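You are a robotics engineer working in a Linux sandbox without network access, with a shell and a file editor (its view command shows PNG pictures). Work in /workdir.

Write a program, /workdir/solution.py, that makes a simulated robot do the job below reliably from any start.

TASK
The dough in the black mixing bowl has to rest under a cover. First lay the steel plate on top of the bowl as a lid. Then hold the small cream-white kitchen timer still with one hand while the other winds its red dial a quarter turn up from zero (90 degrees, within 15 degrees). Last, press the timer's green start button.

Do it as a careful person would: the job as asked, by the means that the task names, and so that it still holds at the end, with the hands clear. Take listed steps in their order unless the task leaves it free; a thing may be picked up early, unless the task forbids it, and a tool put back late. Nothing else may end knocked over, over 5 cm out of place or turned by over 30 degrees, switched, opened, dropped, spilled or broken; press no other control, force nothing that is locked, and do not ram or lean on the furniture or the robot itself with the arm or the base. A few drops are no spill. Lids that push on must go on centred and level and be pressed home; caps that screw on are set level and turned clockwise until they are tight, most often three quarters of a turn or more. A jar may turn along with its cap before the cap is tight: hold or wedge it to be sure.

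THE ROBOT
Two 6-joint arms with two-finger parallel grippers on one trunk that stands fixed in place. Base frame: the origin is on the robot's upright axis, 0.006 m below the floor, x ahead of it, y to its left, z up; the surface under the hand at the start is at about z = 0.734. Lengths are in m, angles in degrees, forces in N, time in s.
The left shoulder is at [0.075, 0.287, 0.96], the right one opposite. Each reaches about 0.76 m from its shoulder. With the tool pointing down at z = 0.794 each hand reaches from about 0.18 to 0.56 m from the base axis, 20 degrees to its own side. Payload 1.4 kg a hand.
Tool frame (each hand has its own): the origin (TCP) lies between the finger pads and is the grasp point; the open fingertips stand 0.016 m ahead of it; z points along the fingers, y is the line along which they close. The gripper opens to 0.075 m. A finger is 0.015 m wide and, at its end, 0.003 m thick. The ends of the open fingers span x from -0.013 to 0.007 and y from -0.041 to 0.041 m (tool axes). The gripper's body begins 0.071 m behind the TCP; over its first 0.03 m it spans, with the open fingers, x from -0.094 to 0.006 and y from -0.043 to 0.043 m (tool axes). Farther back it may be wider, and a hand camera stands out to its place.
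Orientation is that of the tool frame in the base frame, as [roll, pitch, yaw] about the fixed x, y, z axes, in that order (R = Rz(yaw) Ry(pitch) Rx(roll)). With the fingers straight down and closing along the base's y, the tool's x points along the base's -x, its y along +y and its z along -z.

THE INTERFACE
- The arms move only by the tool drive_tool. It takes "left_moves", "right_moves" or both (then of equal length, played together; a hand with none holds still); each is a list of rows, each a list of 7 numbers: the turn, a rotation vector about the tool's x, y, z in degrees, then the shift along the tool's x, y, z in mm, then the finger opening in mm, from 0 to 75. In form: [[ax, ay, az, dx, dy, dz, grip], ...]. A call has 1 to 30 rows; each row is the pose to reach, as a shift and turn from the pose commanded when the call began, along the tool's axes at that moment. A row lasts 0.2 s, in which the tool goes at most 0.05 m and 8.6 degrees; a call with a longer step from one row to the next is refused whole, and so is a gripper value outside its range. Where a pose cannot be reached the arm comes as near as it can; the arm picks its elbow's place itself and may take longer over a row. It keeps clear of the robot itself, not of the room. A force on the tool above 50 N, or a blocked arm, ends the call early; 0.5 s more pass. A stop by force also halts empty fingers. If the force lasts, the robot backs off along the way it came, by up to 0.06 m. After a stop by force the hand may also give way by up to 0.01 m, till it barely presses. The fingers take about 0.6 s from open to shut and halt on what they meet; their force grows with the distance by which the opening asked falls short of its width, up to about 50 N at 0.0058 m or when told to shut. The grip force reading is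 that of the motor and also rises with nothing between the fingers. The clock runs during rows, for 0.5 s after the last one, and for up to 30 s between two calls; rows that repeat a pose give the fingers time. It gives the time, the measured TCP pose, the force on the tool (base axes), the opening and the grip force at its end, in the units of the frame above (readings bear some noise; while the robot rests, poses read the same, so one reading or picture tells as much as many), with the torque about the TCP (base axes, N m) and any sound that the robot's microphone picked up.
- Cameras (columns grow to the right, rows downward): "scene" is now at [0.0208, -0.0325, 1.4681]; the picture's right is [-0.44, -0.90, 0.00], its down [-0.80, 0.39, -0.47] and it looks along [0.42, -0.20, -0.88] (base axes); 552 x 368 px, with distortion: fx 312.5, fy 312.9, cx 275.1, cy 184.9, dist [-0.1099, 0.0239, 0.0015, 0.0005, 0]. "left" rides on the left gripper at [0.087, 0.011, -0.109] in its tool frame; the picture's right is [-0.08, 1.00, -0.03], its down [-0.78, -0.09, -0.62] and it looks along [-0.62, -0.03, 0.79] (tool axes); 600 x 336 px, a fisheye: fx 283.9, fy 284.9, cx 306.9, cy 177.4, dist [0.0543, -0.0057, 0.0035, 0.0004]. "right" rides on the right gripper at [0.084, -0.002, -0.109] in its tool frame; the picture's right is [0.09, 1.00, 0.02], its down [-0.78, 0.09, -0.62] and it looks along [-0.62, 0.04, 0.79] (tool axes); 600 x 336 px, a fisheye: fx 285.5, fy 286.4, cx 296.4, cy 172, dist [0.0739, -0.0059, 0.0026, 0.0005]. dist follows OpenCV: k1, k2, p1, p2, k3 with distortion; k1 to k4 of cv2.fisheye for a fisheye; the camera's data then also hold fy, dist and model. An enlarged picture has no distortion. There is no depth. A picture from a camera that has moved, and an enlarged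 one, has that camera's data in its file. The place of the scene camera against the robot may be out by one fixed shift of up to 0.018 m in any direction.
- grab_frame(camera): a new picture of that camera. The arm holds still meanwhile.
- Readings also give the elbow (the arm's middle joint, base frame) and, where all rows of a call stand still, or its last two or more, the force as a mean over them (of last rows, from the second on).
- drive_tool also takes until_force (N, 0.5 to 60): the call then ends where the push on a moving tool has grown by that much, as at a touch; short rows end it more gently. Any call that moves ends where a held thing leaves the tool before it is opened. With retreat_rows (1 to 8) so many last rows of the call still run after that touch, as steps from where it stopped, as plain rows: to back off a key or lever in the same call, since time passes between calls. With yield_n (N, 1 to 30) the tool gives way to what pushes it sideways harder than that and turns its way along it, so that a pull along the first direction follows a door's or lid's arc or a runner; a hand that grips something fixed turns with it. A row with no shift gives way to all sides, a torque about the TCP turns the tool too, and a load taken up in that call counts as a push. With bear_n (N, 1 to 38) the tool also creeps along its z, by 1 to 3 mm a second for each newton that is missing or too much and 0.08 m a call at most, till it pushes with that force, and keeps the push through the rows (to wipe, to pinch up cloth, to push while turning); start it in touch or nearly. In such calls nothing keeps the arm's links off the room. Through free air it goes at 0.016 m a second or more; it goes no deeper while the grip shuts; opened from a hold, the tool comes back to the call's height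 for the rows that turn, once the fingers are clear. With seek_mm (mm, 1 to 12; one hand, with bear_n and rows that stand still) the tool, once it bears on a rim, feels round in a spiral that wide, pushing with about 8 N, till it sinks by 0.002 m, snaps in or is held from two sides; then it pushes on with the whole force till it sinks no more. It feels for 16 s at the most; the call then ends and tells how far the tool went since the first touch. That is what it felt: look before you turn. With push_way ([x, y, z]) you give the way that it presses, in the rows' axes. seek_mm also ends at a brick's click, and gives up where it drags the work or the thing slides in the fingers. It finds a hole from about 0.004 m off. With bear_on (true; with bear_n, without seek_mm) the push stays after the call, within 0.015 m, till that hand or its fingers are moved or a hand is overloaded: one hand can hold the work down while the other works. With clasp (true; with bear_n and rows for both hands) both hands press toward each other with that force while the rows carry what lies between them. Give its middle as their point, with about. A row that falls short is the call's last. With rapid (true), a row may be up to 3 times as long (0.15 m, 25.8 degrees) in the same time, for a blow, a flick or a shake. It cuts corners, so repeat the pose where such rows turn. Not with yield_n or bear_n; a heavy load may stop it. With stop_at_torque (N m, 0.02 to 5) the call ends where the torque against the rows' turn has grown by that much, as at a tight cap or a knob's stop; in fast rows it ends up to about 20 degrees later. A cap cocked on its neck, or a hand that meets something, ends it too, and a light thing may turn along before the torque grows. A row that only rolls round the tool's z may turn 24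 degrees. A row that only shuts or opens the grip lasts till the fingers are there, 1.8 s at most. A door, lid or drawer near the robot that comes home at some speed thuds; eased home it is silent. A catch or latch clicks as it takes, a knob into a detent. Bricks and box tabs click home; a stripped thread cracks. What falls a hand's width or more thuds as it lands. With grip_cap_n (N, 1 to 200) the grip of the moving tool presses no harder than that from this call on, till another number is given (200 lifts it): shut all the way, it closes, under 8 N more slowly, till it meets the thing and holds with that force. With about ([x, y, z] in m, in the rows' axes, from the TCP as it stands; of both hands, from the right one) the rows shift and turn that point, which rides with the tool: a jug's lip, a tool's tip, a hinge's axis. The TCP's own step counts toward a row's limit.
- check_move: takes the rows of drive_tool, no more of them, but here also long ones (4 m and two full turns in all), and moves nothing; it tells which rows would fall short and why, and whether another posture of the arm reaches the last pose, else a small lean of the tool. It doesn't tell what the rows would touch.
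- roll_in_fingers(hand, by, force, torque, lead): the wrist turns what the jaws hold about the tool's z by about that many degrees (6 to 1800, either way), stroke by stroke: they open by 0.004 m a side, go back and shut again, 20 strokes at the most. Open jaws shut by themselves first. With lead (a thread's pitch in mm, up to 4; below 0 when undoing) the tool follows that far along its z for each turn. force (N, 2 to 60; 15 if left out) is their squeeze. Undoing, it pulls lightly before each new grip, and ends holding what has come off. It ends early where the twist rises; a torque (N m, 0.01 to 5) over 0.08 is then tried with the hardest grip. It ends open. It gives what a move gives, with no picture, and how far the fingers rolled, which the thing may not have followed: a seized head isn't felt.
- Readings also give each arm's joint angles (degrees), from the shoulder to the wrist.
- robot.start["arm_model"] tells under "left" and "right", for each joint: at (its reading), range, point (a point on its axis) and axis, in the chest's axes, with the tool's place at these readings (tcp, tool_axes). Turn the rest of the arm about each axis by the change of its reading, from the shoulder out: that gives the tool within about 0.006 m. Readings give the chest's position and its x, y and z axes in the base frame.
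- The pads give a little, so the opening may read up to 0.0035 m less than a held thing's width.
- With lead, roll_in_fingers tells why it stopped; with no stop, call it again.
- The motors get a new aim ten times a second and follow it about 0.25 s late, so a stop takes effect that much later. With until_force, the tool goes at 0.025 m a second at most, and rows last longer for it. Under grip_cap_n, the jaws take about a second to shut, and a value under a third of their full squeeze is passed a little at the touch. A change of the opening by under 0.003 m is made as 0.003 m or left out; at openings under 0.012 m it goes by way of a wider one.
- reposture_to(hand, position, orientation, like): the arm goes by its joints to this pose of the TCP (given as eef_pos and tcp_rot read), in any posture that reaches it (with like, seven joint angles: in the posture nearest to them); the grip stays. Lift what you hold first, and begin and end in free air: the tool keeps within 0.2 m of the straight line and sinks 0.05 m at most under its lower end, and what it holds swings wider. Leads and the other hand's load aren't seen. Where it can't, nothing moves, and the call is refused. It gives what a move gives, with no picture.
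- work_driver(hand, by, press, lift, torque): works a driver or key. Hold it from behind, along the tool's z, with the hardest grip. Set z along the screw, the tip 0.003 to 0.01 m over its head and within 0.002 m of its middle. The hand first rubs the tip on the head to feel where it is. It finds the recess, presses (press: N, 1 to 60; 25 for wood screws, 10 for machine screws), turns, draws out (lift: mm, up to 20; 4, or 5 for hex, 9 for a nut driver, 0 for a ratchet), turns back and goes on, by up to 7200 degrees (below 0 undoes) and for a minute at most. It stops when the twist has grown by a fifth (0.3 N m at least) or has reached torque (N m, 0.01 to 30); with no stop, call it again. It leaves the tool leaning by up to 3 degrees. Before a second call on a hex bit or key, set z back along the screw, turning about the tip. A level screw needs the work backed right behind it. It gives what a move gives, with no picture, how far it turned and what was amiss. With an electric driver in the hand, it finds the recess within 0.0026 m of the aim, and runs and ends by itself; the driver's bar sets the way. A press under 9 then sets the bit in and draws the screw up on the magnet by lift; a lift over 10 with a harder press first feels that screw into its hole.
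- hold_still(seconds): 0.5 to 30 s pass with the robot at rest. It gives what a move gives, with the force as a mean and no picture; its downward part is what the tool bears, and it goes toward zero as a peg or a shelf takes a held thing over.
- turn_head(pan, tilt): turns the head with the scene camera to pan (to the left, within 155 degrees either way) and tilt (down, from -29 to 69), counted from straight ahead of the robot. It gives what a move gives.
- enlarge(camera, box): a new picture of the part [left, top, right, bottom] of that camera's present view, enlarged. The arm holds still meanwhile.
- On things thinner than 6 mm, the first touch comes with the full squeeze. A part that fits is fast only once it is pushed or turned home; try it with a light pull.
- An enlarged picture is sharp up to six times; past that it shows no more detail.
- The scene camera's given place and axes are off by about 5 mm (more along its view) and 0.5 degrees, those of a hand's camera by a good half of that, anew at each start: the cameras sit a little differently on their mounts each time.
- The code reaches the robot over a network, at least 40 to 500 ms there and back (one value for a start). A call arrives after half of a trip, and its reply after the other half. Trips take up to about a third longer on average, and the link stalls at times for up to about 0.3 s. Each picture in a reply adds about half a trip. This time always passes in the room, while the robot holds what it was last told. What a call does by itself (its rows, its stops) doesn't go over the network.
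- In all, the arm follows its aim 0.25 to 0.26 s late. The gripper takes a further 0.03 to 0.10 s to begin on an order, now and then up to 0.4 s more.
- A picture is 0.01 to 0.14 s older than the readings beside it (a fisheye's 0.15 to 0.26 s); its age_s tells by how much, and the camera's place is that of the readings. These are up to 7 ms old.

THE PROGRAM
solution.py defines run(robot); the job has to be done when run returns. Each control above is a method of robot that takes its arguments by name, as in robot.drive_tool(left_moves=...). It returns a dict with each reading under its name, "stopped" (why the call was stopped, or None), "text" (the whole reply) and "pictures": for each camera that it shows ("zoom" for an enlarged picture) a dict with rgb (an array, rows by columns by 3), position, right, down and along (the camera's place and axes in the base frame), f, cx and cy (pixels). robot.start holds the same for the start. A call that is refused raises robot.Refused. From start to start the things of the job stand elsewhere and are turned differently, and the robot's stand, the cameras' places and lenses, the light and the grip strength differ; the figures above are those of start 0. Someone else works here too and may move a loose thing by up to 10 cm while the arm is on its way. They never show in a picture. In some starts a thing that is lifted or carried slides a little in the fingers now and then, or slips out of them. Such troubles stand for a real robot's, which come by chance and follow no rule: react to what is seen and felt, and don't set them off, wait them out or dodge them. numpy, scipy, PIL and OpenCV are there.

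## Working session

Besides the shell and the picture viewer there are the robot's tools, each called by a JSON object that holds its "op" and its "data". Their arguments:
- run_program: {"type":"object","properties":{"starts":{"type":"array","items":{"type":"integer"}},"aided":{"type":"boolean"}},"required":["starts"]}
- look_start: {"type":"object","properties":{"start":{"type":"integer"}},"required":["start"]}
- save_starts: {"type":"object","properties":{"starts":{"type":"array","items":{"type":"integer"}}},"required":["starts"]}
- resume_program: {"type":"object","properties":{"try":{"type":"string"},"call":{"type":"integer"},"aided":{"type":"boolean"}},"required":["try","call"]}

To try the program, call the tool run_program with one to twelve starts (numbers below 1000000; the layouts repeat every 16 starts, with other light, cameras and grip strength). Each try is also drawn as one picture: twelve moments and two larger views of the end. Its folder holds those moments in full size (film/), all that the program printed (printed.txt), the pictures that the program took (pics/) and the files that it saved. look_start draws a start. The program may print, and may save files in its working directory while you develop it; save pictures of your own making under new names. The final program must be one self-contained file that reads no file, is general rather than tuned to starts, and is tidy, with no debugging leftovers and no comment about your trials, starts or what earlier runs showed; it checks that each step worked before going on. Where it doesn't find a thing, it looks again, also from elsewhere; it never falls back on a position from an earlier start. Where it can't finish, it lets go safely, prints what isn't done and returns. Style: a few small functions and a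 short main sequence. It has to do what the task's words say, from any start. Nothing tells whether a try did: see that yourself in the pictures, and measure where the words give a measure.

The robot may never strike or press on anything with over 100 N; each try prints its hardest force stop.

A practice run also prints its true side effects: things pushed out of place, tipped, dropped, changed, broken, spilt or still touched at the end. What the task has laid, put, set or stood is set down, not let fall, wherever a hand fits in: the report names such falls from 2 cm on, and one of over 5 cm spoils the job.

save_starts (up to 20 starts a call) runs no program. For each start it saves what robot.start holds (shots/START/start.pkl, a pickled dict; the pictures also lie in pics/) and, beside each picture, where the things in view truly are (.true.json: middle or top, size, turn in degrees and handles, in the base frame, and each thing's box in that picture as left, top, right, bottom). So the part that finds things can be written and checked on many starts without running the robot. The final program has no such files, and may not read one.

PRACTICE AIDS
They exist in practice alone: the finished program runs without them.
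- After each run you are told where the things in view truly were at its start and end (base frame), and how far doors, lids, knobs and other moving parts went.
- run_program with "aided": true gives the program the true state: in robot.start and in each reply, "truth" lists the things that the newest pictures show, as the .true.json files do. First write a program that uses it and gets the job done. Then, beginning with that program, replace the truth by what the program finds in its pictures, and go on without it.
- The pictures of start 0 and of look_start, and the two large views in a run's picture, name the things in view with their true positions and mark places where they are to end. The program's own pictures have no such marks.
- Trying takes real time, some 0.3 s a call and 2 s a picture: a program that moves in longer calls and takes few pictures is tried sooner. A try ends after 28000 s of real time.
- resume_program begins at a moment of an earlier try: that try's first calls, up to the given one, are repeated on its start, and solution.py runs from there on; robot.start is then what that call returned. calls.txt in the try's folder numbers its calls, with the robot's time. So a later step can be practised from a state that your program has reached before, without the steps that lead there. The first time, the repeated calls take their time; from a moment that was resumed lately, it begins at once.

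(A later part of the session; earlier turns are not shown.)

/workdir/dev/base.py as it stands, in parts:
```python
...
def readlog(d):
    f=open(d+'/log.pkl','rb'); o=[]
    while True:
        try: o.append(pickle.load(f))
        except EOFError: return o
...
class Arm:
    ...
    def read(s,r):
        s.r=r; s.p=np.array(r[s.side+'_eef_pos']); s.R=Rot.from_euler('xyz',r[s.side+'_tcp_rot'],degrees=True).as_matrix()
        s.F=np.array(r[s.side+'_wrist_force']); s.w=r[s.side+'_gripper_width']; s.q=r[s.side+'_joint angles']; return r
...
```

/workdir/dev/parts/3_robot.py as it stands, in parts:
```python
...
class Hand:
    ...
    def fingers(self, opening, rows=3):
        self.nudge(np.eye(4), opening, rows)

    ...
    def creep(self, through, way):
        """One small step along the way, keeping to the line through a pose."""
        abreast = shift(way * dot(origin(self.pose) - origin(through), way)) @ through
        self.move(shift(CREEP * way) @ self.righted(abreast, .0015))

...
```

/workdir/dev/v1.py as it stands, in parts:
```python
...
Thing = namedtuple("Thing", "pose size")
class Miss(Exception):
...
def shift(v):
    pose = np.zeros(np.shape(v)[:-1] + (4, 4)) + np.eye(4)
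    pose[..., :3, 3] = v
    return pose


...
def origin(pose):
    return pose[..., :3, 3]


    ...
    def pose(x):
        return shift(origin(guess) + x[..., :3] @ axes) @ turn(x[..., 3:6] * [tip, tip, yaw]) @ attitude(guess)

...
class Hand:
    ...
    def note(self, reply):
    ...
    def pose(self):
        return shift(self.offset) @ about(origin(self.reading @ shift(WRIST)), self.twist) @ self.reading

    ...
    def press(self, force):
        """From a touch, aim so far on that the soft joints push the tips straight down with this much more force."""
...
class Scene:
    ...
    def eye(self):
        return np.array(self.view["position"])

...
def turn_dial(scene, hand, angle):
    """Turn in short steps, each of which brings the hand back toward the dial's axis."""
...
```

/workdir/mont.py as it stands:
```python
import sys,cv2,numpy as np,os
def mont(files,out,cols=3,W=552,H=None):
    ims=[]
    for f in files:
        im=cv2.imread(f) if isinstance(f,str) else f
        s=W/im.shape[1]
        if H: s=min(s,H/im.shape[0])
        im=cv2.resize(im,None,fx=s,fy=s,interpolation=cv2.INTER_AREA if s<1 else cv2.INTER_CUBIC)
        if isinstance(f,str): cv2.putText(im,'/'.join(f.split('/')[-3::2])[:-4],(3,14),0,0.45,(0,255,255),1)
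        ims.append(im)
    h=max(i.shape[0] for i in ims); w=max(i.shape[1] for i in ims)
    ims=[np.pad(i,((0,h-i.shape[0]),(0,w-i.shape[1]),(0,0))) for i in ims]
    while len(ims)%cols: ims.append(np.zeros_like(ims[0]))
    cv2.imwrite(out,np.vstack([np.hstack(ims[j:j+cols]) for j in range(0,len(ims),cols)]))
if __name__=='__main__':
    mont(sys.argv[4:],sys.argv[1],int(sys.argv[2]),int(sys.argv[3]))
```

View /tmp/m.png

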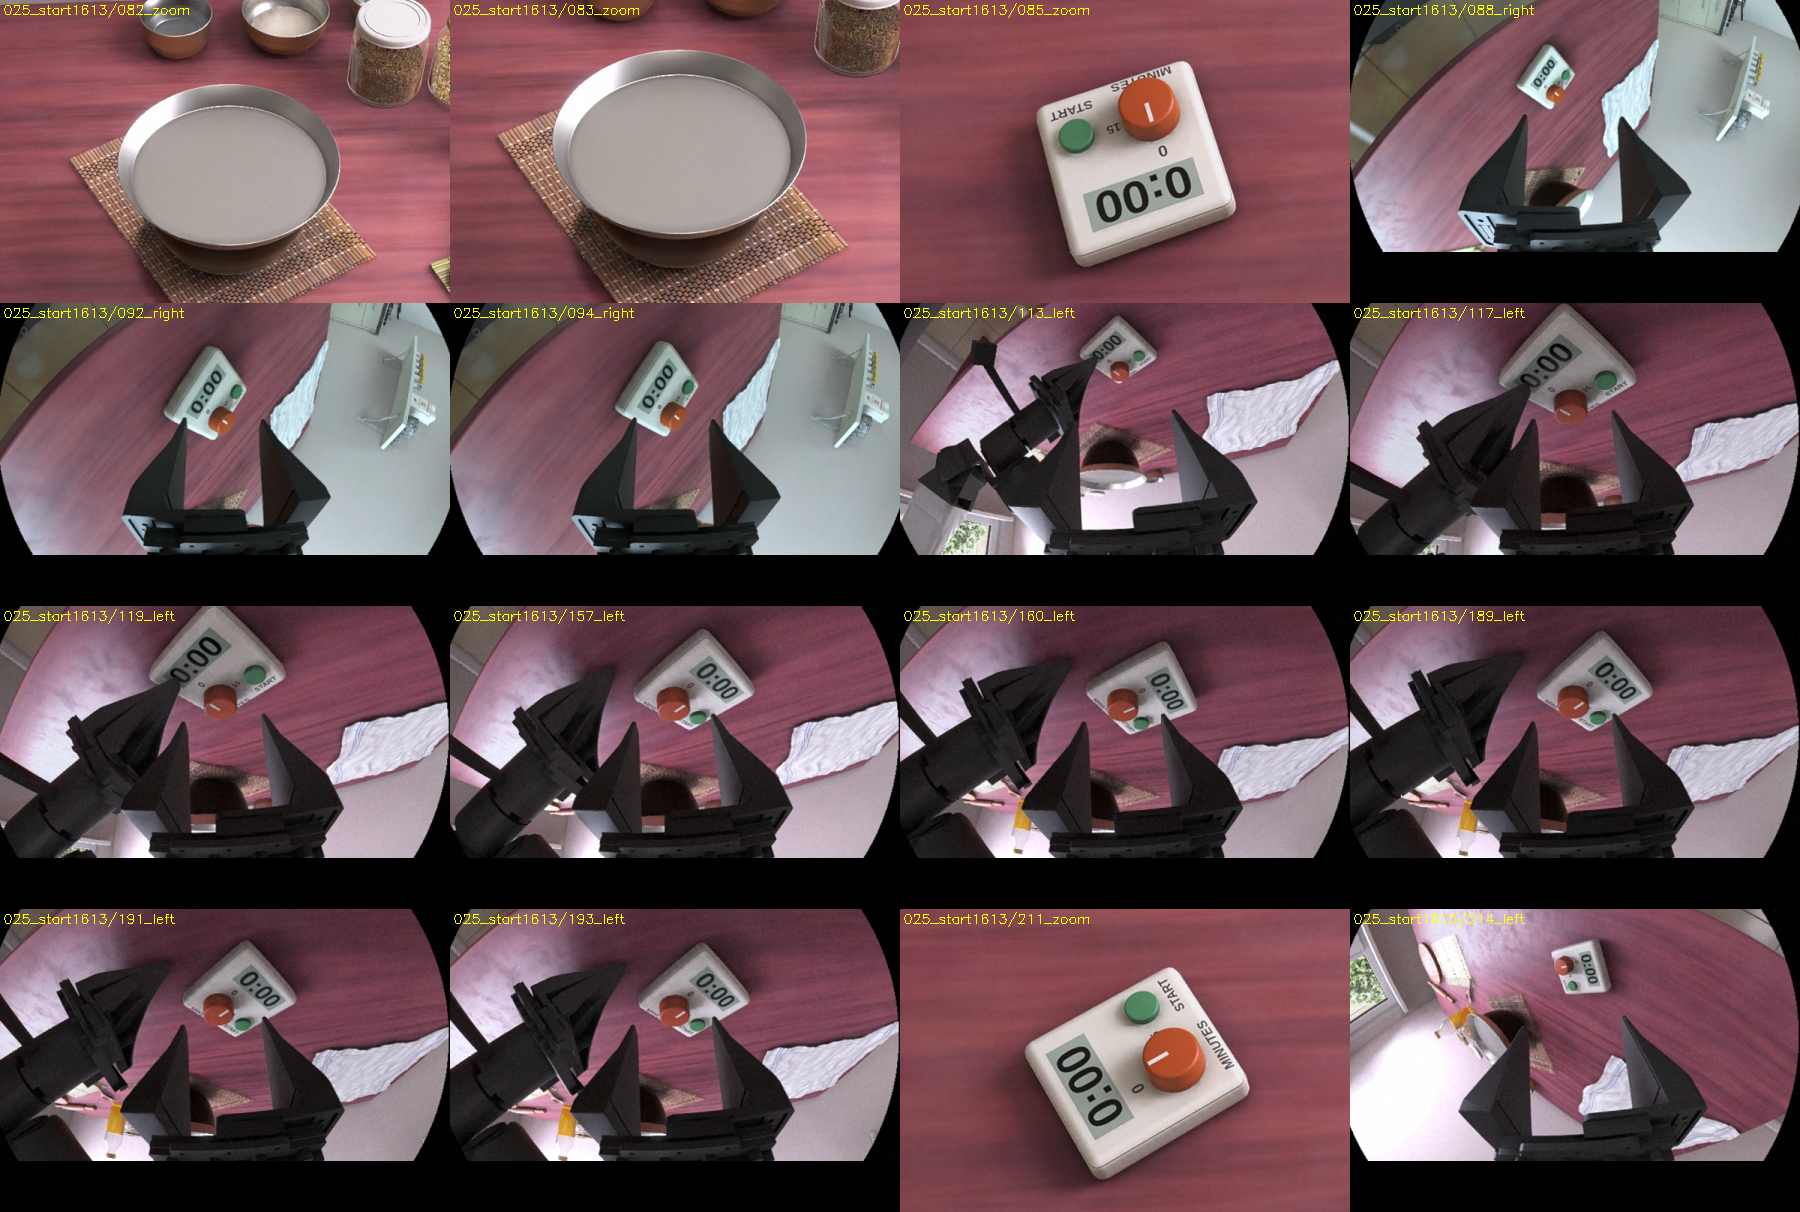

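```bash
cd /workdir && sed -n 82,136p runs/025_start1613/calls.txt | awk '{printf "%s:%s(%.1f) ", $1,substr($4,1,4),$2-p; p=$2}'; cat > solution.py <<'E'
import numpy as np
def show(r):
  for s in 'right','left':
    print(s,{k[len(s)+1:]:r[k] for k in r if k.startswith(s+'_') and k[len(s)+1:] in('eef_pos','tcp_rot','wrist_force','mean force','ft_torque','gripper_width','grasp_force','joint angles')}, r.get('stopped'))
def run(robot):
    show(robot.start)
    r=robot.grab_frame(camera='right')
    print([t for t in r['truth'] if 'timer' in str(t.get('name'))][:1])
    robot.enlarge(camera='right',box=[200,60,400,220])
    robot.grab_frame(camera='left')
    robot.enlarge(camera='left',box=[150,40,400,220])
    robot.grab_frame(camera='scene')
E
```

```text
82:grab(80.9) 83:driv(3.0) 84:driv(0.9) 85:driv(0.8) 86:driv(0.8) 87:driv(0.7) 88:driv(0.8) 89:driv(0.8) 90:driv(0.7) 91:driv(0.8) 92:driv(0.8) 93:driv(0.7) 94:driv(2.0) 95:driv(1.8) 96:repo(2.0) 97:driv(1.8) 98:grab(0.0) 99:driv(3.4) 100:driv(0.8) 101:grab(0.0) 102:driv(2.0) 103:grab(0.0) 104:driv(2.5) 105:driv(0.7) 106:driv(0.8) 107:driv(0.8) 108:driv(0.8) 109:driv(0.8) 110:driv(0.8) 111:driv(0.7) 112:driv(0.8) 113:driv(1.8) 114:driv(1.2) 115:driv(0.9) 116:driv(1.0) 117:driv(1.0) 118:driv(0.9) 119:driv(1.0) 120:driv(1.0) 121:driv(1.1) 122:driv(0.9) 123:driv(1.0) 124:driv(1.0) 125:driv(0.9) 126:driv(1.0) 127:driv(1.3) 128:driv(0.8) 129:driv(0.8) 130:driv(0.8) 131:driv(0.7) 132:driv(0.8) 133:driv(1.0) 134:driv(4.3) 135:driv(0.8) 136:grab(0.0) 
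```

{"op": "resume_program", "data": {"try": "025_start1613", "call": 118, "aided": true}}

```text
start 1613: the program ran to its end; ended at 121 s after 5 calls; force stops 0; side effects: timer is still touched; timer dial is still touched; picture: runs/026_start1613/film.png
truly, at the start (base frame, m): steel plate middle [0.4, -0.172, 0.734], turned 136.0 degrees; mixing bowl middle [0.667, 0.028, 0.771], turned -85.0 degrees; kitchen timer middle [0.355, 0.177, 0.734], turned 113.0 degrees; timer dial middle [0.377, 0.17, 0.753], turned to 0.0 degrees (shut 0.0, open 180.0); timer start button middle [0.363, 0.206, 0.748], slid to -0.0 (shut 0.0, open 0.002); onion dough middle [0.664, 0.036, 0.755]
truly, at the end (base frame, m): steel plate middle [0.666, 0.027, 0.825], turned 177.0 degrees; mixing bowl middle [0.666, 0.029, 0.771], turned -85.0 degrees; kitchen timer middle [0.363, 0.182, 0.734], turned 86.0 degrees; timer dial middle [0.379, 0.166, 0.753], turned to 4.3 degrees (shut 0.0, open 180.0); timer start button middle [0.383, 0.205, 0.748], slid to -0.0 (shut 0.0, open 0.002); bamboo mat strip middle [0.659, 0.11, 0.724], turned to -0.0 degrees (shut -100.0, open 100.0); bamboo mat strip middle [0.662, 0.112, 0.727], turned to -0.2 degrees (shut -10.0, open 270.0); bamboo mat strip middle [0.682, 0.076, 0.724], turned to -0.0 degrees (shut -100.0, open 100.0); bamboo mat strip middle [0.685, 0.078, 0.726], turned to 0.2 degrees (shut -100.0, open 100.0); bamboo mat strip middle [0.706, 0.046, 0.726], turned to 0.0 degrees (shut -100.0, open 100.0); bamboo mat middle [0.706, 0.041, 0.724], turned -85.0 degrees; bamboo mat strip middle [0.728, 0.013, 0.727], turned to 0.0 degrees (shut -100.0, open 100.0); bamboo mat strip middle [0.73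, 0.005, 0.724], turned to 0.0 degrees (shut -100.0, open 100.0); bamboo mat strip middle [0.75, -0.021, 0.727], turned to -0.0 degrees (shut -100.0, open 100.0); bamboo mat strip middle [0.752, -0.029, 0.724], turned to -0.0 degrees (shut -100.0, open 100.0)
truly, parts that move: timer dial turns from 0 (shut) to 180 (open) degrees: 0 at the start, 0 to 4.3 on the way, 4.3 at the end; timer start button slides from 0 (shut) to 2 (open) mm: -0 at the start, -0 to -0 on the way, -0 at the end; bamboo mat strip turns from -100 (shut) to 100 (open) degrees: 0 at the start, 0 to 0 on the way, -0 at the end; bamboo mat strip turns from -10 (shut) to 270 (open) degrees: -0.2 at the start, -0.3 to -0.2 on the way, -0.2 at the end; bamboo mat strip turns from -100 (shut) to 100 (open) degrees: -0 at the start, -0.1 to -0 on the way, -0 at the end; bamboo mat strip turns from -100 (shut) to 100 (open) degrees: 0.2 at the start, 0.2 to 0.4 on the way, 0.2 at the end; bamboo mat strip turns from -100 (shut) to 100 (open) degrees: 0 at the start, 0 to 0.1 on the way, 0 at the end; bamboo mat strip turns from -10 (shut) to 270 (open) degrees: -0.1 at the start, -0.1 to -0.1 on the way, -0.1 at the end
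right {'eef_pos': [0.3294, 0.1382, 0.7577], 'tcp_rot': [133.1, -1.4, 156.6], 'wrist_force': [-0.9, 2.0, 14.5], 'ft_torque': [0.29, -0.01, 0.13], 'gripper_width': 0.0, 'grasp_force': 41.1, 'joint angles': [49.4, 48.5, 0.0, 112.8, -26.7, 76.6, 79.1]} None
left {'eef_pos': [0.3798, 0.1716, 0.7579], 'tcp_rot': [-179.6, 20.4, 129.9], 'wrist_force': [-1.7, -3.6, -0.5], 'ft_torque': [0.2, -0.15, 0.23], 'gripper_width': 0.0295, 'grasp_force': 53.1, 'joint angles': [20.4, 28.4, 0.0, 125.2, 8.7, 79.7, -28.2]} None
[{'name': 'kitchen timer', 'centre': [0.363, 0.182, 0.734], 'size': [0.085, 0.09, 0.022], 'yaw': 86.0, 'tilt': 0, 'foot_top_z': [0.723, 0.745]}]
```

```bash
cd /workdir && python3 - <<'E'
from mont import mont
import glob
f=sorted(glob.glob('runs/026_start1613/pics/*.png'))[:4]
mont(f,'/tmp/m.png',2,700)
E
for d in runs/016_* runs/019_* runs/021_*; do echo "$(basename $d) $(grep -m1 ' plan ' $d/trace.txt | sed 's/  */ /g' | cut -c1-70)"; grep -B4 -m1 '== hold_timer' $d/trace.txt | sed 's/  */ /g' | cut -d' ' -f3- | sed 's/ w 0.0//' | head -4 | tr '\n' '|'; echo; done
```

```text
016_start20 110 plan 0.72 right 45 az 69 lean 40 az -81 lean 35 [ -2. 55.8 81.4 35
l [496.1 212. 745.3] F [-3.9 0.8 3.8] |l [498.4 211.1 745.4] F [-1. 1.3 3.8] |[ 6.2 -1.4 5. ]|l [497.1 211.3 743.5] F [-1.5 -0.2 10.9] |
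016_start22 86 plan 0.78 left 45 az -40 lean 20 az 40 lean 63 [ 38.7 61. 83.7 -27.
r [542.1 149.2 817.6] F [-3. -2.3 2.9] |r [542.3 149.6 817.3] F [-1.3 -0.9 3.1] |[2.1 2.8 3.9]|r [539.9 147.9 812.5] F [-2.5 -1.8 9.8] |
016_start23 268 plan 0.66 left 45 az -51 lean 20 az 44 lean 45 [ 60.6 65.9 75.5 -5
l [438.8 208.4 749.5] F [-3.3 0.1 5.2] |l [439.5 209.1 749.6] F [-1.4 1. 5.2] |[ 5.5 -1.3 4.9]|l [439.1 208.7 747.6] F [ 0.3 1. 13.5] |
016_start24 68 plan 0.61 left 45 az -46 lean 20 az 49 lean 55 [ 66.7 56.9 87.5 -18
r [376.5 226.8 804.6] F [-2. -2.8 3.1] |r [377.1 227.8 804.4] F [-2. -4.7 2.6] |[0.5 1.3 3.6]|r [375. 227.5 801.1] F [-0.3 -0.7 9.4] |
016_start27 142 plan 0.56 right 90 az 96 lean 40 az -84 lean 45 [ 1.7 40.5 111.6 2
l [404.4 210.6 758.2] F [-2.3 0.6 2.1] |l [404.8 211. 757.9] F [-0.3 0.2 5. ] |[ 4.4 -1.7 -0.3]|l [404.4 211.6 755.6] F [ 0.8 1.1 12. ] |
016_start28 111 plan 0.47 right 90 az 90 lean 20 az -50 lean 55 [-35.4 43.3 126.3 
l [412.5 -45.8 790.6] F [-0.9 2. 3.1] |l [413.4 -46.2 790.5] F [0.5 2.1 3.5] |[ 2.2 -2.8 7.6]|l [413.1 -44.6 787.1] F [-2.2 3. 12.9] |
016_start29 89 plan 0.48 left 90 az -28 lean 10 az 52 lean 55 [ 71.9 55.5 106.9 -3
r [341.2 143.2 754.9] F [-3.7 -3.1 1.6] |r [342.5 144.3 754.5] F [-0.9 -1.1 2.2] |[ 3. 4.3 -2. ]|r [340.6 142.3 751.2] F [-1.5 -0.6 10.8] |
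016_start31 71 plan 0.29 left 90 az 12 lean 20 az 82 lean 45 [20.7 55.6 97.7 0.9 3
r [441.8 -22.8 738.4] F [ 0.8 -0.4 1.3] |r [442.8 -21.6 737.6] F [-0.4 -1.3 3.6] |[3.7 2.8 4.7]|r [442.4 -23.3 735. ] F [-2.7 0. 13.5] |
016_start62 81 plan 0.52 right 90 az 87 lean 40 az -58 lean 35 [ -4.1 34. 101.8 21
l [485.8 164.7 841.3] F [0.4 0.9 3.2] |l [486.2 163.9 840.7] F [0.9 0.2 5.2] |[ 3.8 -2.9 0. ]|l [486.3 165.6 838.8] F [-0.5 0. 12.1] |
019_start32 81 plan 0.95 right 45 az 40 lean 40 az -70 lean 45 [-12. 67.6 64.8 19.
l [570.4 64.7 759.5] F [-1.9 1.1 3.5] |[ 2.4 -2. 2.3]|l [569.8 65.9 755.7] F [-3.6 -0.2 10.8] |l [568.9 68.1 751.9] F [-1.6 -0.7 18.9] |
019_start33 84 plan 1.21 right 45 az 64 lean 40 az -66 lean 45 [ -1.8 60. 74.9 21.
l [568.9 183.1 758.5] F [-0.9 0.8 3.3] |[ 4.9 -1.7 4.2]|l [568.9 184.1 755.3] F [-7.5 -0.6 12.5] |l [568.2 184.5 753.5] F [ 1.1 0.5 18.4] |
019_start34 66 plan 0.42 right 90 az 95 lean 30 az -55 lean 35 [-17. 29.6 120. 1.5
l [428.1 88.9 811.2] F [-1.1 -0.3 4.4] |[ 3.8 -1.7 3.8]|l [427.2 90. 808.6] F [ 0.5 0.3 10.8] |l [424.8 91.5 805.8] F [-0.3 -0.6 18.9] |
019_start37 77 plan 0.28 left 90 az -14 lean 20 az 76 lean 45 [-28.4 35.6 129.3 -1
r [344.7 -12. 778. ] F [0.4 0.6 4.4] |[3.9 3.1 3.6]|r [345.2 -13.5 775.8] F [-0.3 0. 11.2] |r [344.8 -15.1 773.8] F [-2.5 0.2 17.8] |
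019_start51 197 plan 0.74 right 90 az 97 lean 40 az -53 lean 35 [ 1.6 18.9 125.6 1
l [409.5 205.4 848.6] F [ 1.4 -0.2 4. ] |[ 3.8 -0.6 8.3]|l [409. 205.8 846.8] F [-4.5 -0.6 11.8] |l [408.4 208. 845.7] F [ 0.2 -0.7 18.8] |
019_start57 69 plan 1952.08 left 90 az 67 lean 20 az 92 lean 63 [-71.6 93.2 13.8 1
r [441.5 298.8 816.8] F [-6.8 -8.1 4.2] |[0.5 1. 4.5]|r [439.5 297.8 811.3] F [-4.8 -5.8 12.1] |r [436.2 293. 802.8] F [ 2.8 5.4 13. ] |
019_start58 83 plan 162.69 left 90 az 81 lean 10 az 96 lean 63 [ -73.6 93.6 13.8 1
r [469.4 233. 813.5] F [-3.6 -5.2 2.7] |[1.9 1.6 0. ]|r [468. 232.2 808.3] F [-2.3 -0.7 9.6] |r [464.4 230.3 800.7] F [ 1. 3.1 13.7] |
019_start78 120 plan 0.76 right 45 az 68 lean 40 az -57 lean 35 [ -2.7 36.2 98.6 2
l [496.9 175.9 840.9] F [-4.9 0.4 3.3] |[ 2.3 -0.6 2.8]|l [496.8 176.5 839. ] F [-2.9 0.9 11.3] |l [496.1 177.7 837.7] F [-2.6 1.3 19.2] |
021_start1601 67 plan 1.17 right 45 az 64 lean 40 az -66 lean 45 [ -1.9 59.3 76.9 20
l [563.4 180. 755.3] F [-1.9 0. 4.3] |[ 3.4 -3.6 2.9]|l [562.5 182. 753.3] F [ 1.7 -0.6 9.9] |l [560.8 183.5 750.8] F [-0.4 -0.3 18. ] |
021_start1602 92 plan 0.41 right 90 az 95 lean 30 az -55 lean 35 [-16.7 29.7 119.9 1
l [431.1 90.2 810. ] F [1.7 0.2 3.8] |[ 5.4 -2.6 2.9]|l [429.9 91.1 807.8] F [ 0. -0.8 8.5] |l [427.6 91.8 805. ] F [ 0.4 -0.4 16.7] |
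```

View /tmp/m.png

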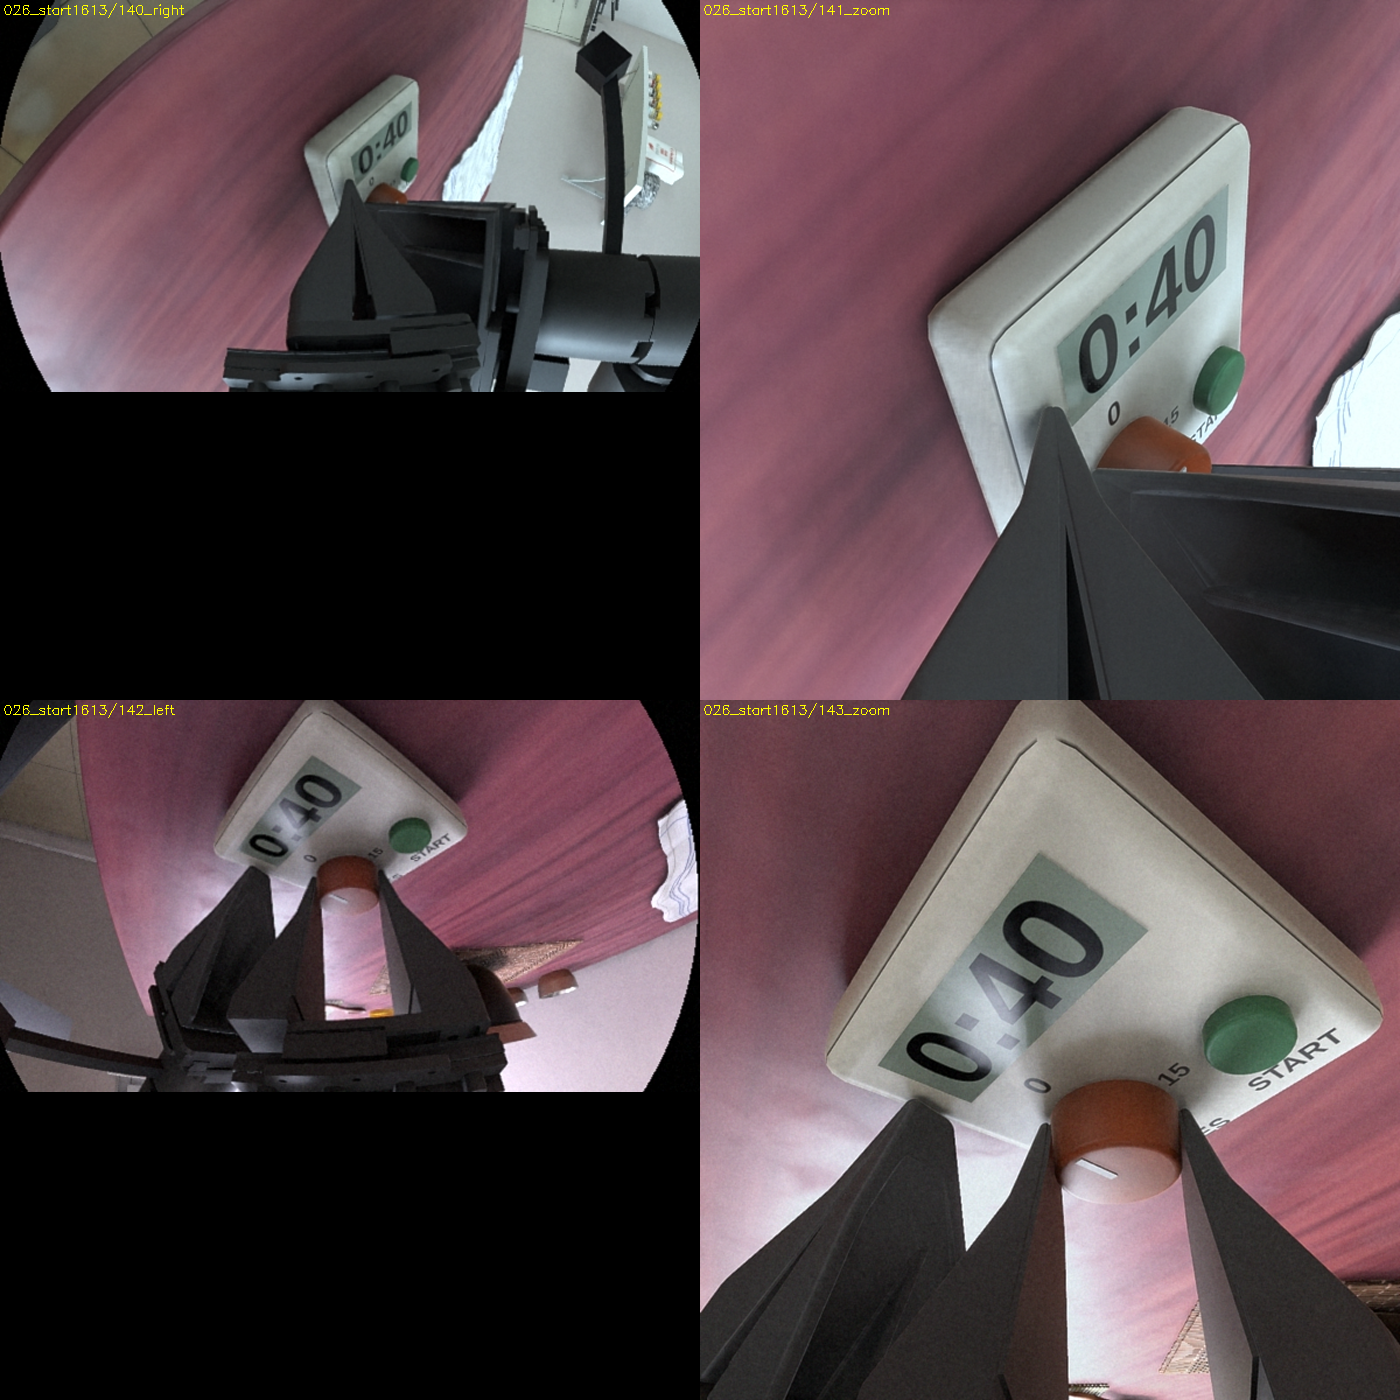

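```bash
cd /workdir && cat dev/base.py | head -40; cat > dev/probe1.py <<'E'
import numpy as np
np.set_printoptions(precision=1,suppress=True,linewidth=200)
G={}; exec(open('/workdir/dev/v1.py').read(),G); globals().update({k:v for k,v in G.items() if k not in('run','__builtins__')})
class R:
    def __init__(s,r): s.r=r; s.start=r.start; s.Refused=r.Refused; s.tag=''
    def __getattr__(s,n):
        def f(**k):
            r=getattr(s.r,n)(**k); show(r,s.tag); return r
        return f
def show(r,tag=''):
    t={x['name']:x for x in r.get('truth',[])}
    print(tag,*[f"{s[0]} {np.array(r[s+'_eef_pos'])*1000} F{np.array(r[s+'_wrist_force'])} Tz {r[s+'_ft_torque'][2]}" for s in('right','left')], 'yaw',t.get('kitchen timer',{}).get('yaw'),t.get('kitchen timer',{}).get('tilt'),[v for k,v in t.get('timer dial',{}).items() if k not in('name','centre','size','box','foot_top_z')][-2:])
def mk(robot,side,opening):
    h=object.__new__(Hand); h.robot,h.side=robot,side; h.twist,h.offset=np.eye(4),np.zeros(3); h.pressing,h.way_out,h.parked,h.clicks=np.eye(4),None,False,0
    h.note(robot.start); h.opening=opening; return h
def run(robot):
    robot=R(robot); show(robot.start)
    r=robot.grab_frame(camera='left'); print([x for x in r['truth'] if x['name']=='timer dial'])
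    w,h=mk(robot,'left',.0183),mk(robot,'right',0)
    class S: timer=Thing(shift(origin(w.pose@shift([.001,0,.016]))),.085)
    robot.tag='turn'; turn_dial(S,w,15)
    robot.tag='back'; turn_dial(S,w,-15)
    robot.tag='press'; h.press(4); h.press(4)
    robot.tag='turn'; turn_dial(S,w,30)
    robot.enlarge(camera='right',box=[200,60,400,220])
E
cp dev/probe1.py solution.py
```

```text
import numpy as np, pickle, json, cv2, glob
from scipy.spatial.transform import Rotation as Rot
UP=np.array([0,0,1.])
BASE={'left':np.array([.06,.3,.96]),'right':np.array([.06,-.3,.96])}
def unit(v): return v/np.linalg.norm(v,axis=-1,keepdims=True)
def heading(deg): return np.array([np.cos(np.radians(deg)),np.sin(np.radians(deg)),0.])
def bearing(v): return np.degrees(np.arctan2(v[1],v[0]))
def turn(axis,deg): return Rot.from_rotvec(np.asarray(axis,float)*np.radians(deg)).as_matrix()
DOWN=np.diag([-1.,1,-1])
def tool(az,lean=0,roll=0):
    return turn(UP,az)@turn([0,1,0],-lean)@DOWN@turn(UP,roll)
def ik(side,p,R):
    w=p-R@[.044,0,.1661]-BASE[side]
    out=unit(w*[1,1,0]); n=np.cross(UP,out); z=R[:,2]
    d=unit(z-n*(z@n))
    v=w-.0741*d-.02*out
    L=np.linalg.norm(v)
    c=(L*L-.264**2-.2523**2)/(2*.264*.2523)
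    bend=np.arccos(np.clip(c,-1,1))
    q2=np.arctan2(v@out,v[2])-np.arctan2(.2523*np.sin(bend),.264+.2523*np.cos(bend))
    q3=bend+np.radians(13.75)
    q4=np.arctan2(d@out,d[2])%(2*np.pi)-q2-q3
    x0=np.cross(n,d)
    q6=np.arctan2(np.cross(x0,R[:,0])@z,x0@R[:,0])
    return np.degrees([np.arctan2(out[1],out[0]),q2,q3,q4,np.arcsin(z@n),q6]),L
class Log:
    def __init__(s,robot):
        s.r=robot; s.start=robot.start; s.Refused=robot.Refused; s.n=0
        s.f=open('log.pkl','wb'); s.put('start',{},robot.start)
    def put(s,name,kw,r):
        pickle.dump((s.n,name,kw,{k:v for k,v in r.items() if k!='pictures'}),s.f); s.f.flush()
    def __getattr__(s,name):
        def call(**kw):
            s.n+=1
            r=getattr(s.r,name)(**kw); s.put(name,kw,r); return r
        return call
def readlog(d):
    f=open(d+'/log.pkl','rb'); o=[]
    while True:
        try: o.append(pickle.load(f))
```

{"op": "resume_program", "data": {"try": "025_start1613", "call": 114, "aided": true}}

```text
start 1613: the program crashed; ended at 117 s after 1 calls; force stops 0; side effects: timer is still touched; timer dial is still touched; picture: runs/027_start1613/film.png
truly, at the start (base frame, m): steel plate middle [0.4, -0.172, 0.734], turned 136.0 degrees; mixing bowl middle [0.667, 0.028, 0.771], turned -85.0 degrees; kitchen timer middle [0.355, 0.177, 0.734], turned 113.0 degrees; timer dial middle [0.377, 0.17, 0.753], turned to 0.0 degrees (shut 0.0, open 180.0); timer start button middle [0.363, 0.206, 0.748], slid to -0.0 (shut 0.0, open 0.002); onion dough middle [0.664, 0.036, 0.755]
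truly, at the end (base frame, m): steel plate middle [0.666, 0.027, 0.825], turned 177.0 degrees; mixing bowl middle [0.666, 0.029, 0.771], turned -85.0 degrees; kitchen timer middle [0.357, 0.179, 0.734], turned 113.0 degrees; timer dial middle [0.379, 0.171, 0.753], turned to 0.1 degrees (shut 0.0, open 180.0); timer start button middle [0.364, 0.208, 0.748], slid to -0.0 (shut 0.0, open 0.002); bamboo mat strip middle [0.659, 0.11, 0.724], turned to -0.0 degrees (shut -100.0, open 100.0); bamboo mat strip middle [0.662, 0.112, 0.727], turned to -0.2 degrees (shut -10.0, open 270.0); bamboo mat strip middle [0.682, 0.076, 0.724], turned to -0.0 degrees (shut -100.0, open 100.0); bamboo mat strip middle [0.685, 0.078, 0.726], turned to 0.2 degrees (shut -100.0, open 100.0); bamboo mat strip middle [0.706, 0.046, 0.726], turned to 0.0 degrees (shut -100.0, open 100.0); bamboo mat middle [0.706, 0.041, 0.724], turned -85.0 degrees; bamboo mat strip middle [0.728, 0.013, 0.727], turned to 0.0 degrees (shut -100.0, open 100.0); bamboo mat strip middle [0.73, 0.005, 0.724], turned to 0.0 degrees (shut -100.0, open 100.0); bamboo mat strip middle [0.75, -0.021, 0.727], turned to -0.0 degrees (shut -100.0, open 100.0); bamboo mat strip middle [0.752, -0.029, 0.724], turned to -0.0 degrees (shut -100.0, open 100.0)
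truly, parts that move: timer dial turns from 0 (shut) to 180 (open) degrees: 0 at the start, 0 to 0.1 on the way, 0.1 at the end; timer start button slides from 0 (shut) to 2 (open) mm: -0 at the start, -0 to -0 on the way, -0 at the end; bamboo mat strip turns from -100 (shut) to 100 (open) degrees: 0 at the start, 0 to 0 on the way, -0 at the end; bamboo mat strip turns from -10 (shut) to 270 (open) degrees: -0.2 at the start, -0.3 to -0.2 on the way, -0.2 at the end; bamboo mat strip turns from -100 (shut) to 100 (open) degrees: -0 at the start, -0.1 to -0 on the way, -0 at the end; bamboo mat strip turns from -100 (shut) to 100 (open) degrees: 0.2 at the start, 0.2 to 0.4 on the way, 0.2 at the end; bamboo mat strip turns from -100 (shut) to 100 (open) degrees: 0 at the start, 0 to 0.1 on the way, 0 at the end; bamboo mat strip turns from -10 (shut) to 270 (open) degrees: -0.1 at the start, -0.1 to -0.1 on the way, -0.1 at the end
 r [333.2 137.5 757.5] F[ 0.5  3.  15.4] Tz 0.11 l [377.8 174.3 758.1] F[ 0.3 -0.2 -0.4] Tz -0.01 yaw 113.0 0 [0.1, [0.0, 180.0]]
Traceback (most recent call last):
  File "solution.py", line 18, in run
    r=robot.grab_frame(camera='left'); print([x for x in r['truth'] if x['name']=='timer dial'])
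  File "solution.py", line 8, in f
    r=getattr(s.r,n)(**k); show(r,s.tag); return r
                           ~~~~^^^^^^^^^
  File "solution.py", line 12, in show
    print(tag,*[f"{s[0]} {np.array(r[s+'_eef_pos'])*1000} F{np.array(r[s+'_wrist_force'])} Tz {r[s+'_ft_torque'][2]}" for s in('right','left')], 'yaw',t.get('kitchen timer',{}).get('yaw'),t.get('kitchen timer',{}).get('tilt'),[v for k,v in t.get('timer dial',{}).items() if k not in('name','centre','size','box','foot_top_z')][-2:])
                                   ~^^^^^^^^^^^^^^
KeyError: 'right_eef_pos'
```

```bash
cd /workdir && sed -i "s/^def show(r,tag=''):/def show(r,tag=''):\n    if 'right_eef_pos' not in r: return/; s/; print(\[x for x in r\['truth'\].*$//" dev/probe1.py && cp dev/probe1.py solution.py && cat > dev/holds.py <<'E'
import sys,glob,re,numpy as np
sys.path.insert(0,'/workdir/dev')
from base import readlog
np.set_printoptions(precision=1,suppress=True,linewidth=200)
for pat in sys.argv[1:]:
  for d in sorted(glob.glob('/workdir/runs/'+pat+'*')):
    try: L={n:(name,kw,r) for n,name,kw,r in readlog(d)}; T=open(d+'/trace.txt').read().split('\n')
    except Exception as e: continue
    steps=[];plan=''
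    for l in T:
        if ' plan ' in l: plan=re.sub(r'\s+',' ',l).split('[')[0].split('lean')[-1]
        m=re.match(r'(\d+)\s+turn_dial (\w)',l)
        if m: steps.append(int(m[1])); w={'l':'left','r':'right'}[m[2]]
        if ('== turn_dial' in l or '!! turn_dial' in l) and steps:
            h='left' if w=='right' else 'right'
            rs=[L[n][2] for n in [steps[0]-1]+steps if 'left_eef_pos' in L[n][2]]; steps=[]
            tt=[{x['name']:x for x in r['truth']} for r in rs]
            try:
                yaw=[t['kitchen timer']['yaw'] for t in tt]; c=np.array([t['timer dial']['centre'] for t in tt]); dial=[list(v for k,v in t['timer dial'].items() if k not in('box','foot_top_z'))[-2] for t in tt]
            except KeyError: print(d,'no truth'); continue
            P=np.array([r[h+'_eef_pos'] for r in rs])*1000; F=np.array([r[h+'_wrist_force'] for r in rs]); Tz=[r[w+'_ft_torque'][2] for r in rs]; Fw=np.array([r[w+'_wrist_force'] for r in rs])
            print(d.split('/')[-1].replace('start',''),h[0],plan,'yaw',round((yaw[-1]-yaw[0]+180)%360-180),'dial',dial[0],dial[-1],'move %.0f'%(1000*np.linalg.norm(c-c[0],axis=1).max()),'hmove %.1f'%np.linalg.norm(P-P[0],axis=1).max(),'Fz %.0f..%.0f'%(F[:,2].min(),F[:,2].max()),'Tz %.2f'%max(Tz),'Fw %.0f z %.0f..%.0f'%(np.linalg.norm(Fw[:,:2],axis=1).max(),Fw[:,2].min(),Fw[:,2].max()))
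E
python3 dev/holds.py 016 019 021
```

```text
016_20 l  45  yaw 0 dial 0.4 54.2 move 1 hmove 0.7 Fz 9..11 Tz 0.12 Fw 9 z -1..3
016_20 l  45  yaw -3 dial 54.4 85.4 move 5 hmove 1.6 Fz 9..10 Tz 0.12 Fw 12 z -1..4
016_22 r  63  yaw -3 dial 0.9 51.5 move 5 hmove 0.9 Fz 9..11 Tz 0.07 Fw 8 z 1..3
016_22 r  63  yaw -1 dial 52.9 88.7 move 1 hmove 0.3 Fz 10..11 Tz 0.12 Fw 7 z -0..3
016_23 r  45  yaw -20 dial 0.0 31.7 move 7 hmove 5.2 Fz 8..10 Tz 0.20 Fw 6 z 1..2
016_23 r  63  yaw -4 dial 30.3 86.1 move 2 hmove 1.9 Fz 8..10 Tz 0.19 Fw 6 z 0..5
016_24 r  55  yaw -1 dial -0.0 51.9 move 4 hmove 0.4 Fz 9..11 Tz 0.16 Fw 5 z 1..6
016_24 r  55  yaw 0 dial 53.1 89.8 move 1 hmove 0.2 Fz 10..10 Tz 0.12 Fw 4 z 1..4
016_27 l  35  yaw 0 dial 0.1 52.5 move 1 hmove 0.4 Fz 11..13 Tz 0.12 Fw 9 z -0..5
016_27 l  35  yaw -4 dial 51.3 84.1 move 4 hmove 1.0 Fz 10..13 Tz 0.21 Fw 8 z 1..4
016_28 l  55  yaw -3 dial 0.9 87.3 move 6 hmove 1.9 Fz 10..12 Tz 0.35 Fw 9 z 1..4
016_28 r  45  yaw 0 dial 119.9 100.4 move 0 hmove 0.2 Fz 12..12 Tz -0.03 Fw 11 z 1..3
016_28 r  45  yaw 3 dial 99.9 89.4 move 2 hmove 0.9 Fz 11..11 Tz -0.05 Fw 10 z 2..3
016_29 r  45  yaw -5 dial 0.0 86.3 move 7 hmove 7.4 Fz 8..11 Tz 0.25 Fw 5 z -0..11
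016_31 r  45  yaw -2 dial 0.2 86.8 move 5 hmove 3.8 Fz 10..11 Tz 0.16 Fw 8 z -1..5
016_62 r  63  yaw 0 dial 0.3 90.7 move 1 hmove 0.6 Fz 7..9 Tz 0.15 Fw 9 z 0..5
019_32 l  45  yaw 0 dial 0.0 51.7 move 0 hmove 0.2 Fz 16..18 Tz 0.17 Fw 9 z -0..2
019_32 l  45  yaw 0 dial 51.9 89.1 move 0 hmove 0.8 Fz 17..18 Tz 0.16 Fw 6 z -0..2
019_33 l  45  yaw -3 dial 0.1 48.2 move 4 hmove 2.4 Fz 16..18 Tz 0.19 Fw 13 z 0..3
019_33 l  45  yaw -8 dial 49.3 80.8 move 7 hmove 3.8 Fz 16..18 Tz 0.30 Fw 11 z -0..3
019_33 l  45  yaw 0 dial 81.7 89.4 move 1 hmove 0.4 Fz 16..17 Tz 0.11 Fw 4 z 0..1
019_34 l  35  yaw 0 dial 0.0 90.3 move 0 hmove 0.4 Fz 17..18 Tz 0.15 Fw 7 z 0..3
019_37 r  45  yaw 0 dial 0.1 88.9 move 1 hmove 0.1 Fz 16..18 Tz 0.17 Fw 8 z 0..5
019_51 l  35  yaw 0 dial 0.0 85.3 move 1 hmove 0.2 Fz 18..19 Tz 0.15 Fw 11 z -2..4
019_57 r  63  yaw 0 dial 0.0 90.7 move 1 hmove 0.1 Fz 12..14 Tz 0.12 Fw 6 z 0..3
019_58 r  55  yaw 0 dial -0.0 89.6 move 0 hmove 0.1 Fz 13..15 Tz 0.13 Fw 11 z 2..4
019_78 l  35  yaw 0 dial 0.1 51.5 move 0 hmove 0.2 Fz 18..19 Tz 0.16 Fw 11 z 0..4
019_78 l  35  yaw 0 dial 51.5 88.4 move 1 hmove 0.2 Fz 17..19 Tz 0.12 Fw 8 z -1..3
021_1601 l  45  yaw 0 dial 0.0 52.0 move 0 hmove 0.3 Fz 16..18 Tz 0.11 Fw 10 z 0..2
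021_1601 l  45  yaw 0 dial 52.3 89.1 move 0 hmove 0.2 Fz 16..18 Tz 0.13 Fw 8 z 2..3
021_1602 l  35  yaw 0 dial 0.1 87.2 move 1 hmove 0.2 Fz 15..17 Tz 0.17 Fw 7 z 0..5
```

{"op": "resume_program", "data": {"try": "025_start1613", "call": 114, "aided": true}}

```text
start 1613: the program ran to its end; ended at 128 s after 12 calls; force stops 0; side effects: timer is still touched; timer dial is still touched; picture: runs/028_start1613/film.png
truly, at the start (base frame, m): steel plate middle [0.4, -0.172, 0.734], turned 136.0 degrees; mixing bowl middle [0.667, 0.028, 0.771], turned -85.0 degrees; kitchen timer middle [0.355, 0.177, 0.734], turned 113.0 degrees; timer dial middle [0.377, 0.17, 0.753], turned to 0.0 degrees (shut 0.0, open 180.0); timer start button middle [0.363, 0.206, 0.748], slid to -0.0 (shut 0.0, open 0.002); onion dough middle [0.664, 0.036, 0.755]
truly, at the end (base frame, m): steel plate middle [0.666, 0.027, 0.825], turned 177.0 degrees; mixing bowl middle [0.666, 0.029, 0.771], turned -85.0 degrees; kitchen timer middle [0.361, 0.176, 0.734], turned 94.0 degrees; timer dial middle [0.379, 0.162, 0.753], turned to 12.7 degrees (shut 0.0, open 180.0); timer start button middle [0.377, 0.201, 0.748], slid to -0.0 (shut 0.0, open 0.002); bamboo mat strip middle [0.659, 0.11, 0.724], turned to -0.0 degrees (shut -100.0, open 100.0); bamboo mat strip middle [0.662, 0.112, 0.727], turned to -0.2 degrees (shut -10.0, open 270.0); bamboo mat strip middle [0.682, 0.076, 0.724], turned to -0.0 degrees (shut -100.0, open 100.0); bamboo mat strip middle [0.685, 0.078, 0.726], turned to 0.2 degrees (shut -100.0, open 100.0); bamboo mat strip middle [0.706, 0.046, 0.726], turned to 0.0 degrees (shut -100.0, open 100.0); bamboo mat middle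 [0.706, 0.041, 0.724], turned -85.0 degrees; bamboo mat strip middle [0.728, 0.013, 0.727], turned to 0.0 degrees (shut -100.0, open 100.0); bamboo mat strip middle [0.73, 0.005, 0.724], turned to 0.0 degrees (shut -100.0, open 100.0); bamboo mat strip middle [0.75, -0.021, 0.727], turned to -0.0 degrees (shut -100.0, open 100.0); bamboo mat strip middle [0.752, -0.029, 0.724], turned to -0.0 degrees (shut -100.0, open 100.0)
truly, parts that move: timer dial turns from 0 (shut) to 180 (open) degrees: 0 at the start, 0 to 12.7 on the way, 12.7 at the end; timer start button slides from 0 (shut) to 2 (open) mm: -0 at the start, -0 to -0 on the way, -0 at the end; bamboo mat strip turns from -100 (shut) to 100 (open) degrees: -0 at the start, -0 to -0 on the way, -0 at the end; bamboo mat strip turns from -10 (shut) to 270 (open) degrees: -0.2 at the start, -0.2 to -0.2 on the way, -0.2 at the end; bamboo mat strip turns from -100 (shut) to 100 (open) degrees: -0 at the start, -0 to -0 on the way, -0 at the end; bamboo mat strip turns from -100 (shut) to 100 (open) degrees: 0.2 at the start, 0.2 to 0.2 on the way, 0.2 at the end; bamboo mat strip turns from -100 (shut) to 100 (open) degrees: 0 at the start, 0 to 0 on the way, 0 at the end; bamboo mat strip turns from -100 (shut) to 100 (open) degrees: 0 at the start, 0 to 0 on the way, 0 at the end
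 r [333.2 137.5 757.5] F[ 0.5  3.  15.4] Tz 0.11 l [377.8 174.3 758.1] F[ 0.3 -0.2 -0.4] Tz -0.01 yaw 113.0 0 [0.1, [0.0, 180.0]]
turn r [331.8 137.3 757.6] F[-0.1  1.6 14.2] Tz 0.02 l [378.3 171.7 758.1] F[-1.   0.3  2.1] Tz 0.18 yaw 108.0 0 [1.1, [0.0, 180.0]]
turn r [330.6 137.6 757.5] F[-1.2  2.2 16.5] Tz -0.01 l [379.3 170.  757.9] F[-3.7 -0.4  0.7] Tz 0.29 yaw 101.0 0 [2.0, [0.0, 180.0]]
back r [331.9 137.  757.5] F[-1.1  1.7 15.3] Tz 0.09 l [379.1 171.3 758. ] F[-2.5  0.1  2.3] Tz -0.17 yaw 104.0 0 [1.3, [0.0, 180.0]]
back r [334.8 135.4 757.5] F[-0.1  0.2 15.6] Tz 0.18 l [378.7 173.4 758.1] F[0.2 0.6 2.3] Tz -0.32 yaw 111.0 0 [-0.0, [0.0, 180.0]]
press r [333.9 134.2 756.4] F[ 3.2  4.3 17.5] Tz 0.19 l [378.6 173.  758.1] F[ 1.8 -0.5  1.6] Tz -0.24 yaw 112.0 0 [-0.0, [0.0, 180.0]]
press r [332.  131.4 755.3] F[ 3.7  7.7 18.2] Tz 0.15 l [378.2 171.9 758.1] F[ 1.2 -1.7  0. ] Tz -0.14 yaw 112.0 0 [-0.0, [0.0, 180.0]]
turn r [331.6 130.9 755.2] F[ 1.3  6.2 19.7] Tz 0.05 l [378.7 170.7 758. ] F[ 2.2 -4.6  0. ] Tz 0.4 yaw 111.0 0 [3.0, [0.0, 180.0]]
turn r [329.3 129.6 753.7] F[ 1.   3.8 21.1] Tz 0.05 l [379.3 167.5 757.6] F[-3.6 -2.5  0.7] Tz 0.29 yaw 105.0 0 [7.4, [0.0, 180.0]]
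turn r [328.4 130.1 754.4] F[ 1.2  5.3 20.3] Tz 0.13 l [379.7 166.8 757.8] F[-0.2 -5.4 -0.3] Tz 0.27 yaw 100.0 0 [10.2, [0.0, 180.0]]
turn r [327.5 130.7 754.7] F[ 0.3  5.2 20.5] Tz 0.12 l [379.7 168.2 757.9] F[ 2.1 -4.2 -0.5] Tz 0.25 yaw 94.0 0 [12.6, [0.0, 180.0]]
```

```bash
cd /workdir && python3 - <<'E'
s=open('dev/probe1.py').read()
i=s.index("    robot.tag='turn'")
s=s[:i]+'''    robot.tag='open'; w.fingers(.045,4)
    start=w.pose; robot.tag='up'
    while origin(w.pose)[2]<origin(start)[2]+.003: w.creep(start,Z)
    robot.tag='shut'; w.fingers(.0183,4); w.fingers(.0183)
    robot.tag='turn'; turn_dial(S,w,53)
    robot.enlarge(camera='left',box=[230,100,370,220])
'''
open('dev/probe2.py','w').write(s); open('solution.py','w').write(s)
E
for r in 016_start23 019_start33 019_start37; do grep -B7 -m1 '== grip_dial' runs/$r/trace.txt | sed 's/  */ /g' | cut -c1-80; done
```

```text
353 touch l [478.7 167.1 749.4] F [-0.6 0.5 3.2] w 41.1 
354 touch l [478.6 166.9 749.3] F [-1.7 0.3 5.5] w 41.1 
355 touch l [478.6 166.8 749. ] F [-3.3 2.3 7.3] w 41.1 
355 touched [ 1.4 -0.6 2.4]
356 grip_dial l [478.9 166.9 749.7] F [-2.5 1.2 2. ] w 41.1 
357 fingers l [478.6 166.3 749.8] F [-3.2 0.6 1.2] w 25.2 
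358 fingers l [478.6 166.3 749.8] F [-3.4 1.7 2.1] w 25.2 
358 == grip_dial None
119 touch r [516.4 122. 759.9] F [0.2 0.7 1.9] w 47.1 
120 touch r [516.4 122. 759.7] F [-1.3 -1.6 2.4] w 47.1 
121 touch r [516.5 121.8 759.4] F [-0.7 -1.4 4.3] w 47.1 
121 touched [ 1.6 -0.4 5.6]
122 grip_dial r [516. 122.5 760.3] F [2.7 3.5 2.1] w 47.1 
123 fingers r [514.4 123.6 759.6] F [-1.7 -1.4 0.4] w 30.7 
124 fingers r [514.4 123.6 759.6] F [-2.8 -0.6 0.4] w 30.7 
124 == grip_dial None
109 touch l [362. 55.5 780.4] F [-1.1 0.2 4.1] w 45.9 
110 touch l [362. 55.5 780.2] F [-1.3 0.6 6.2] w 45.9 
111 touch l [362.3 55.3 779.7] F [-1.4 0.3 8.8] w 45.9 
111 touched [ 2. -0.1 1.2]
112 grip_dial l [362.3 55.6 780.5] F [-0.9 0.3 3.5] w 45.9 
113 fingers l [362.7 54.8 781.2] F [0.2 0.6 3.4] w 30.9 
114 fingers l [362.7 54.8 781.2] F [ 0.1 -0.3 3. ] w 30.9 
114 == grip_dial None
```

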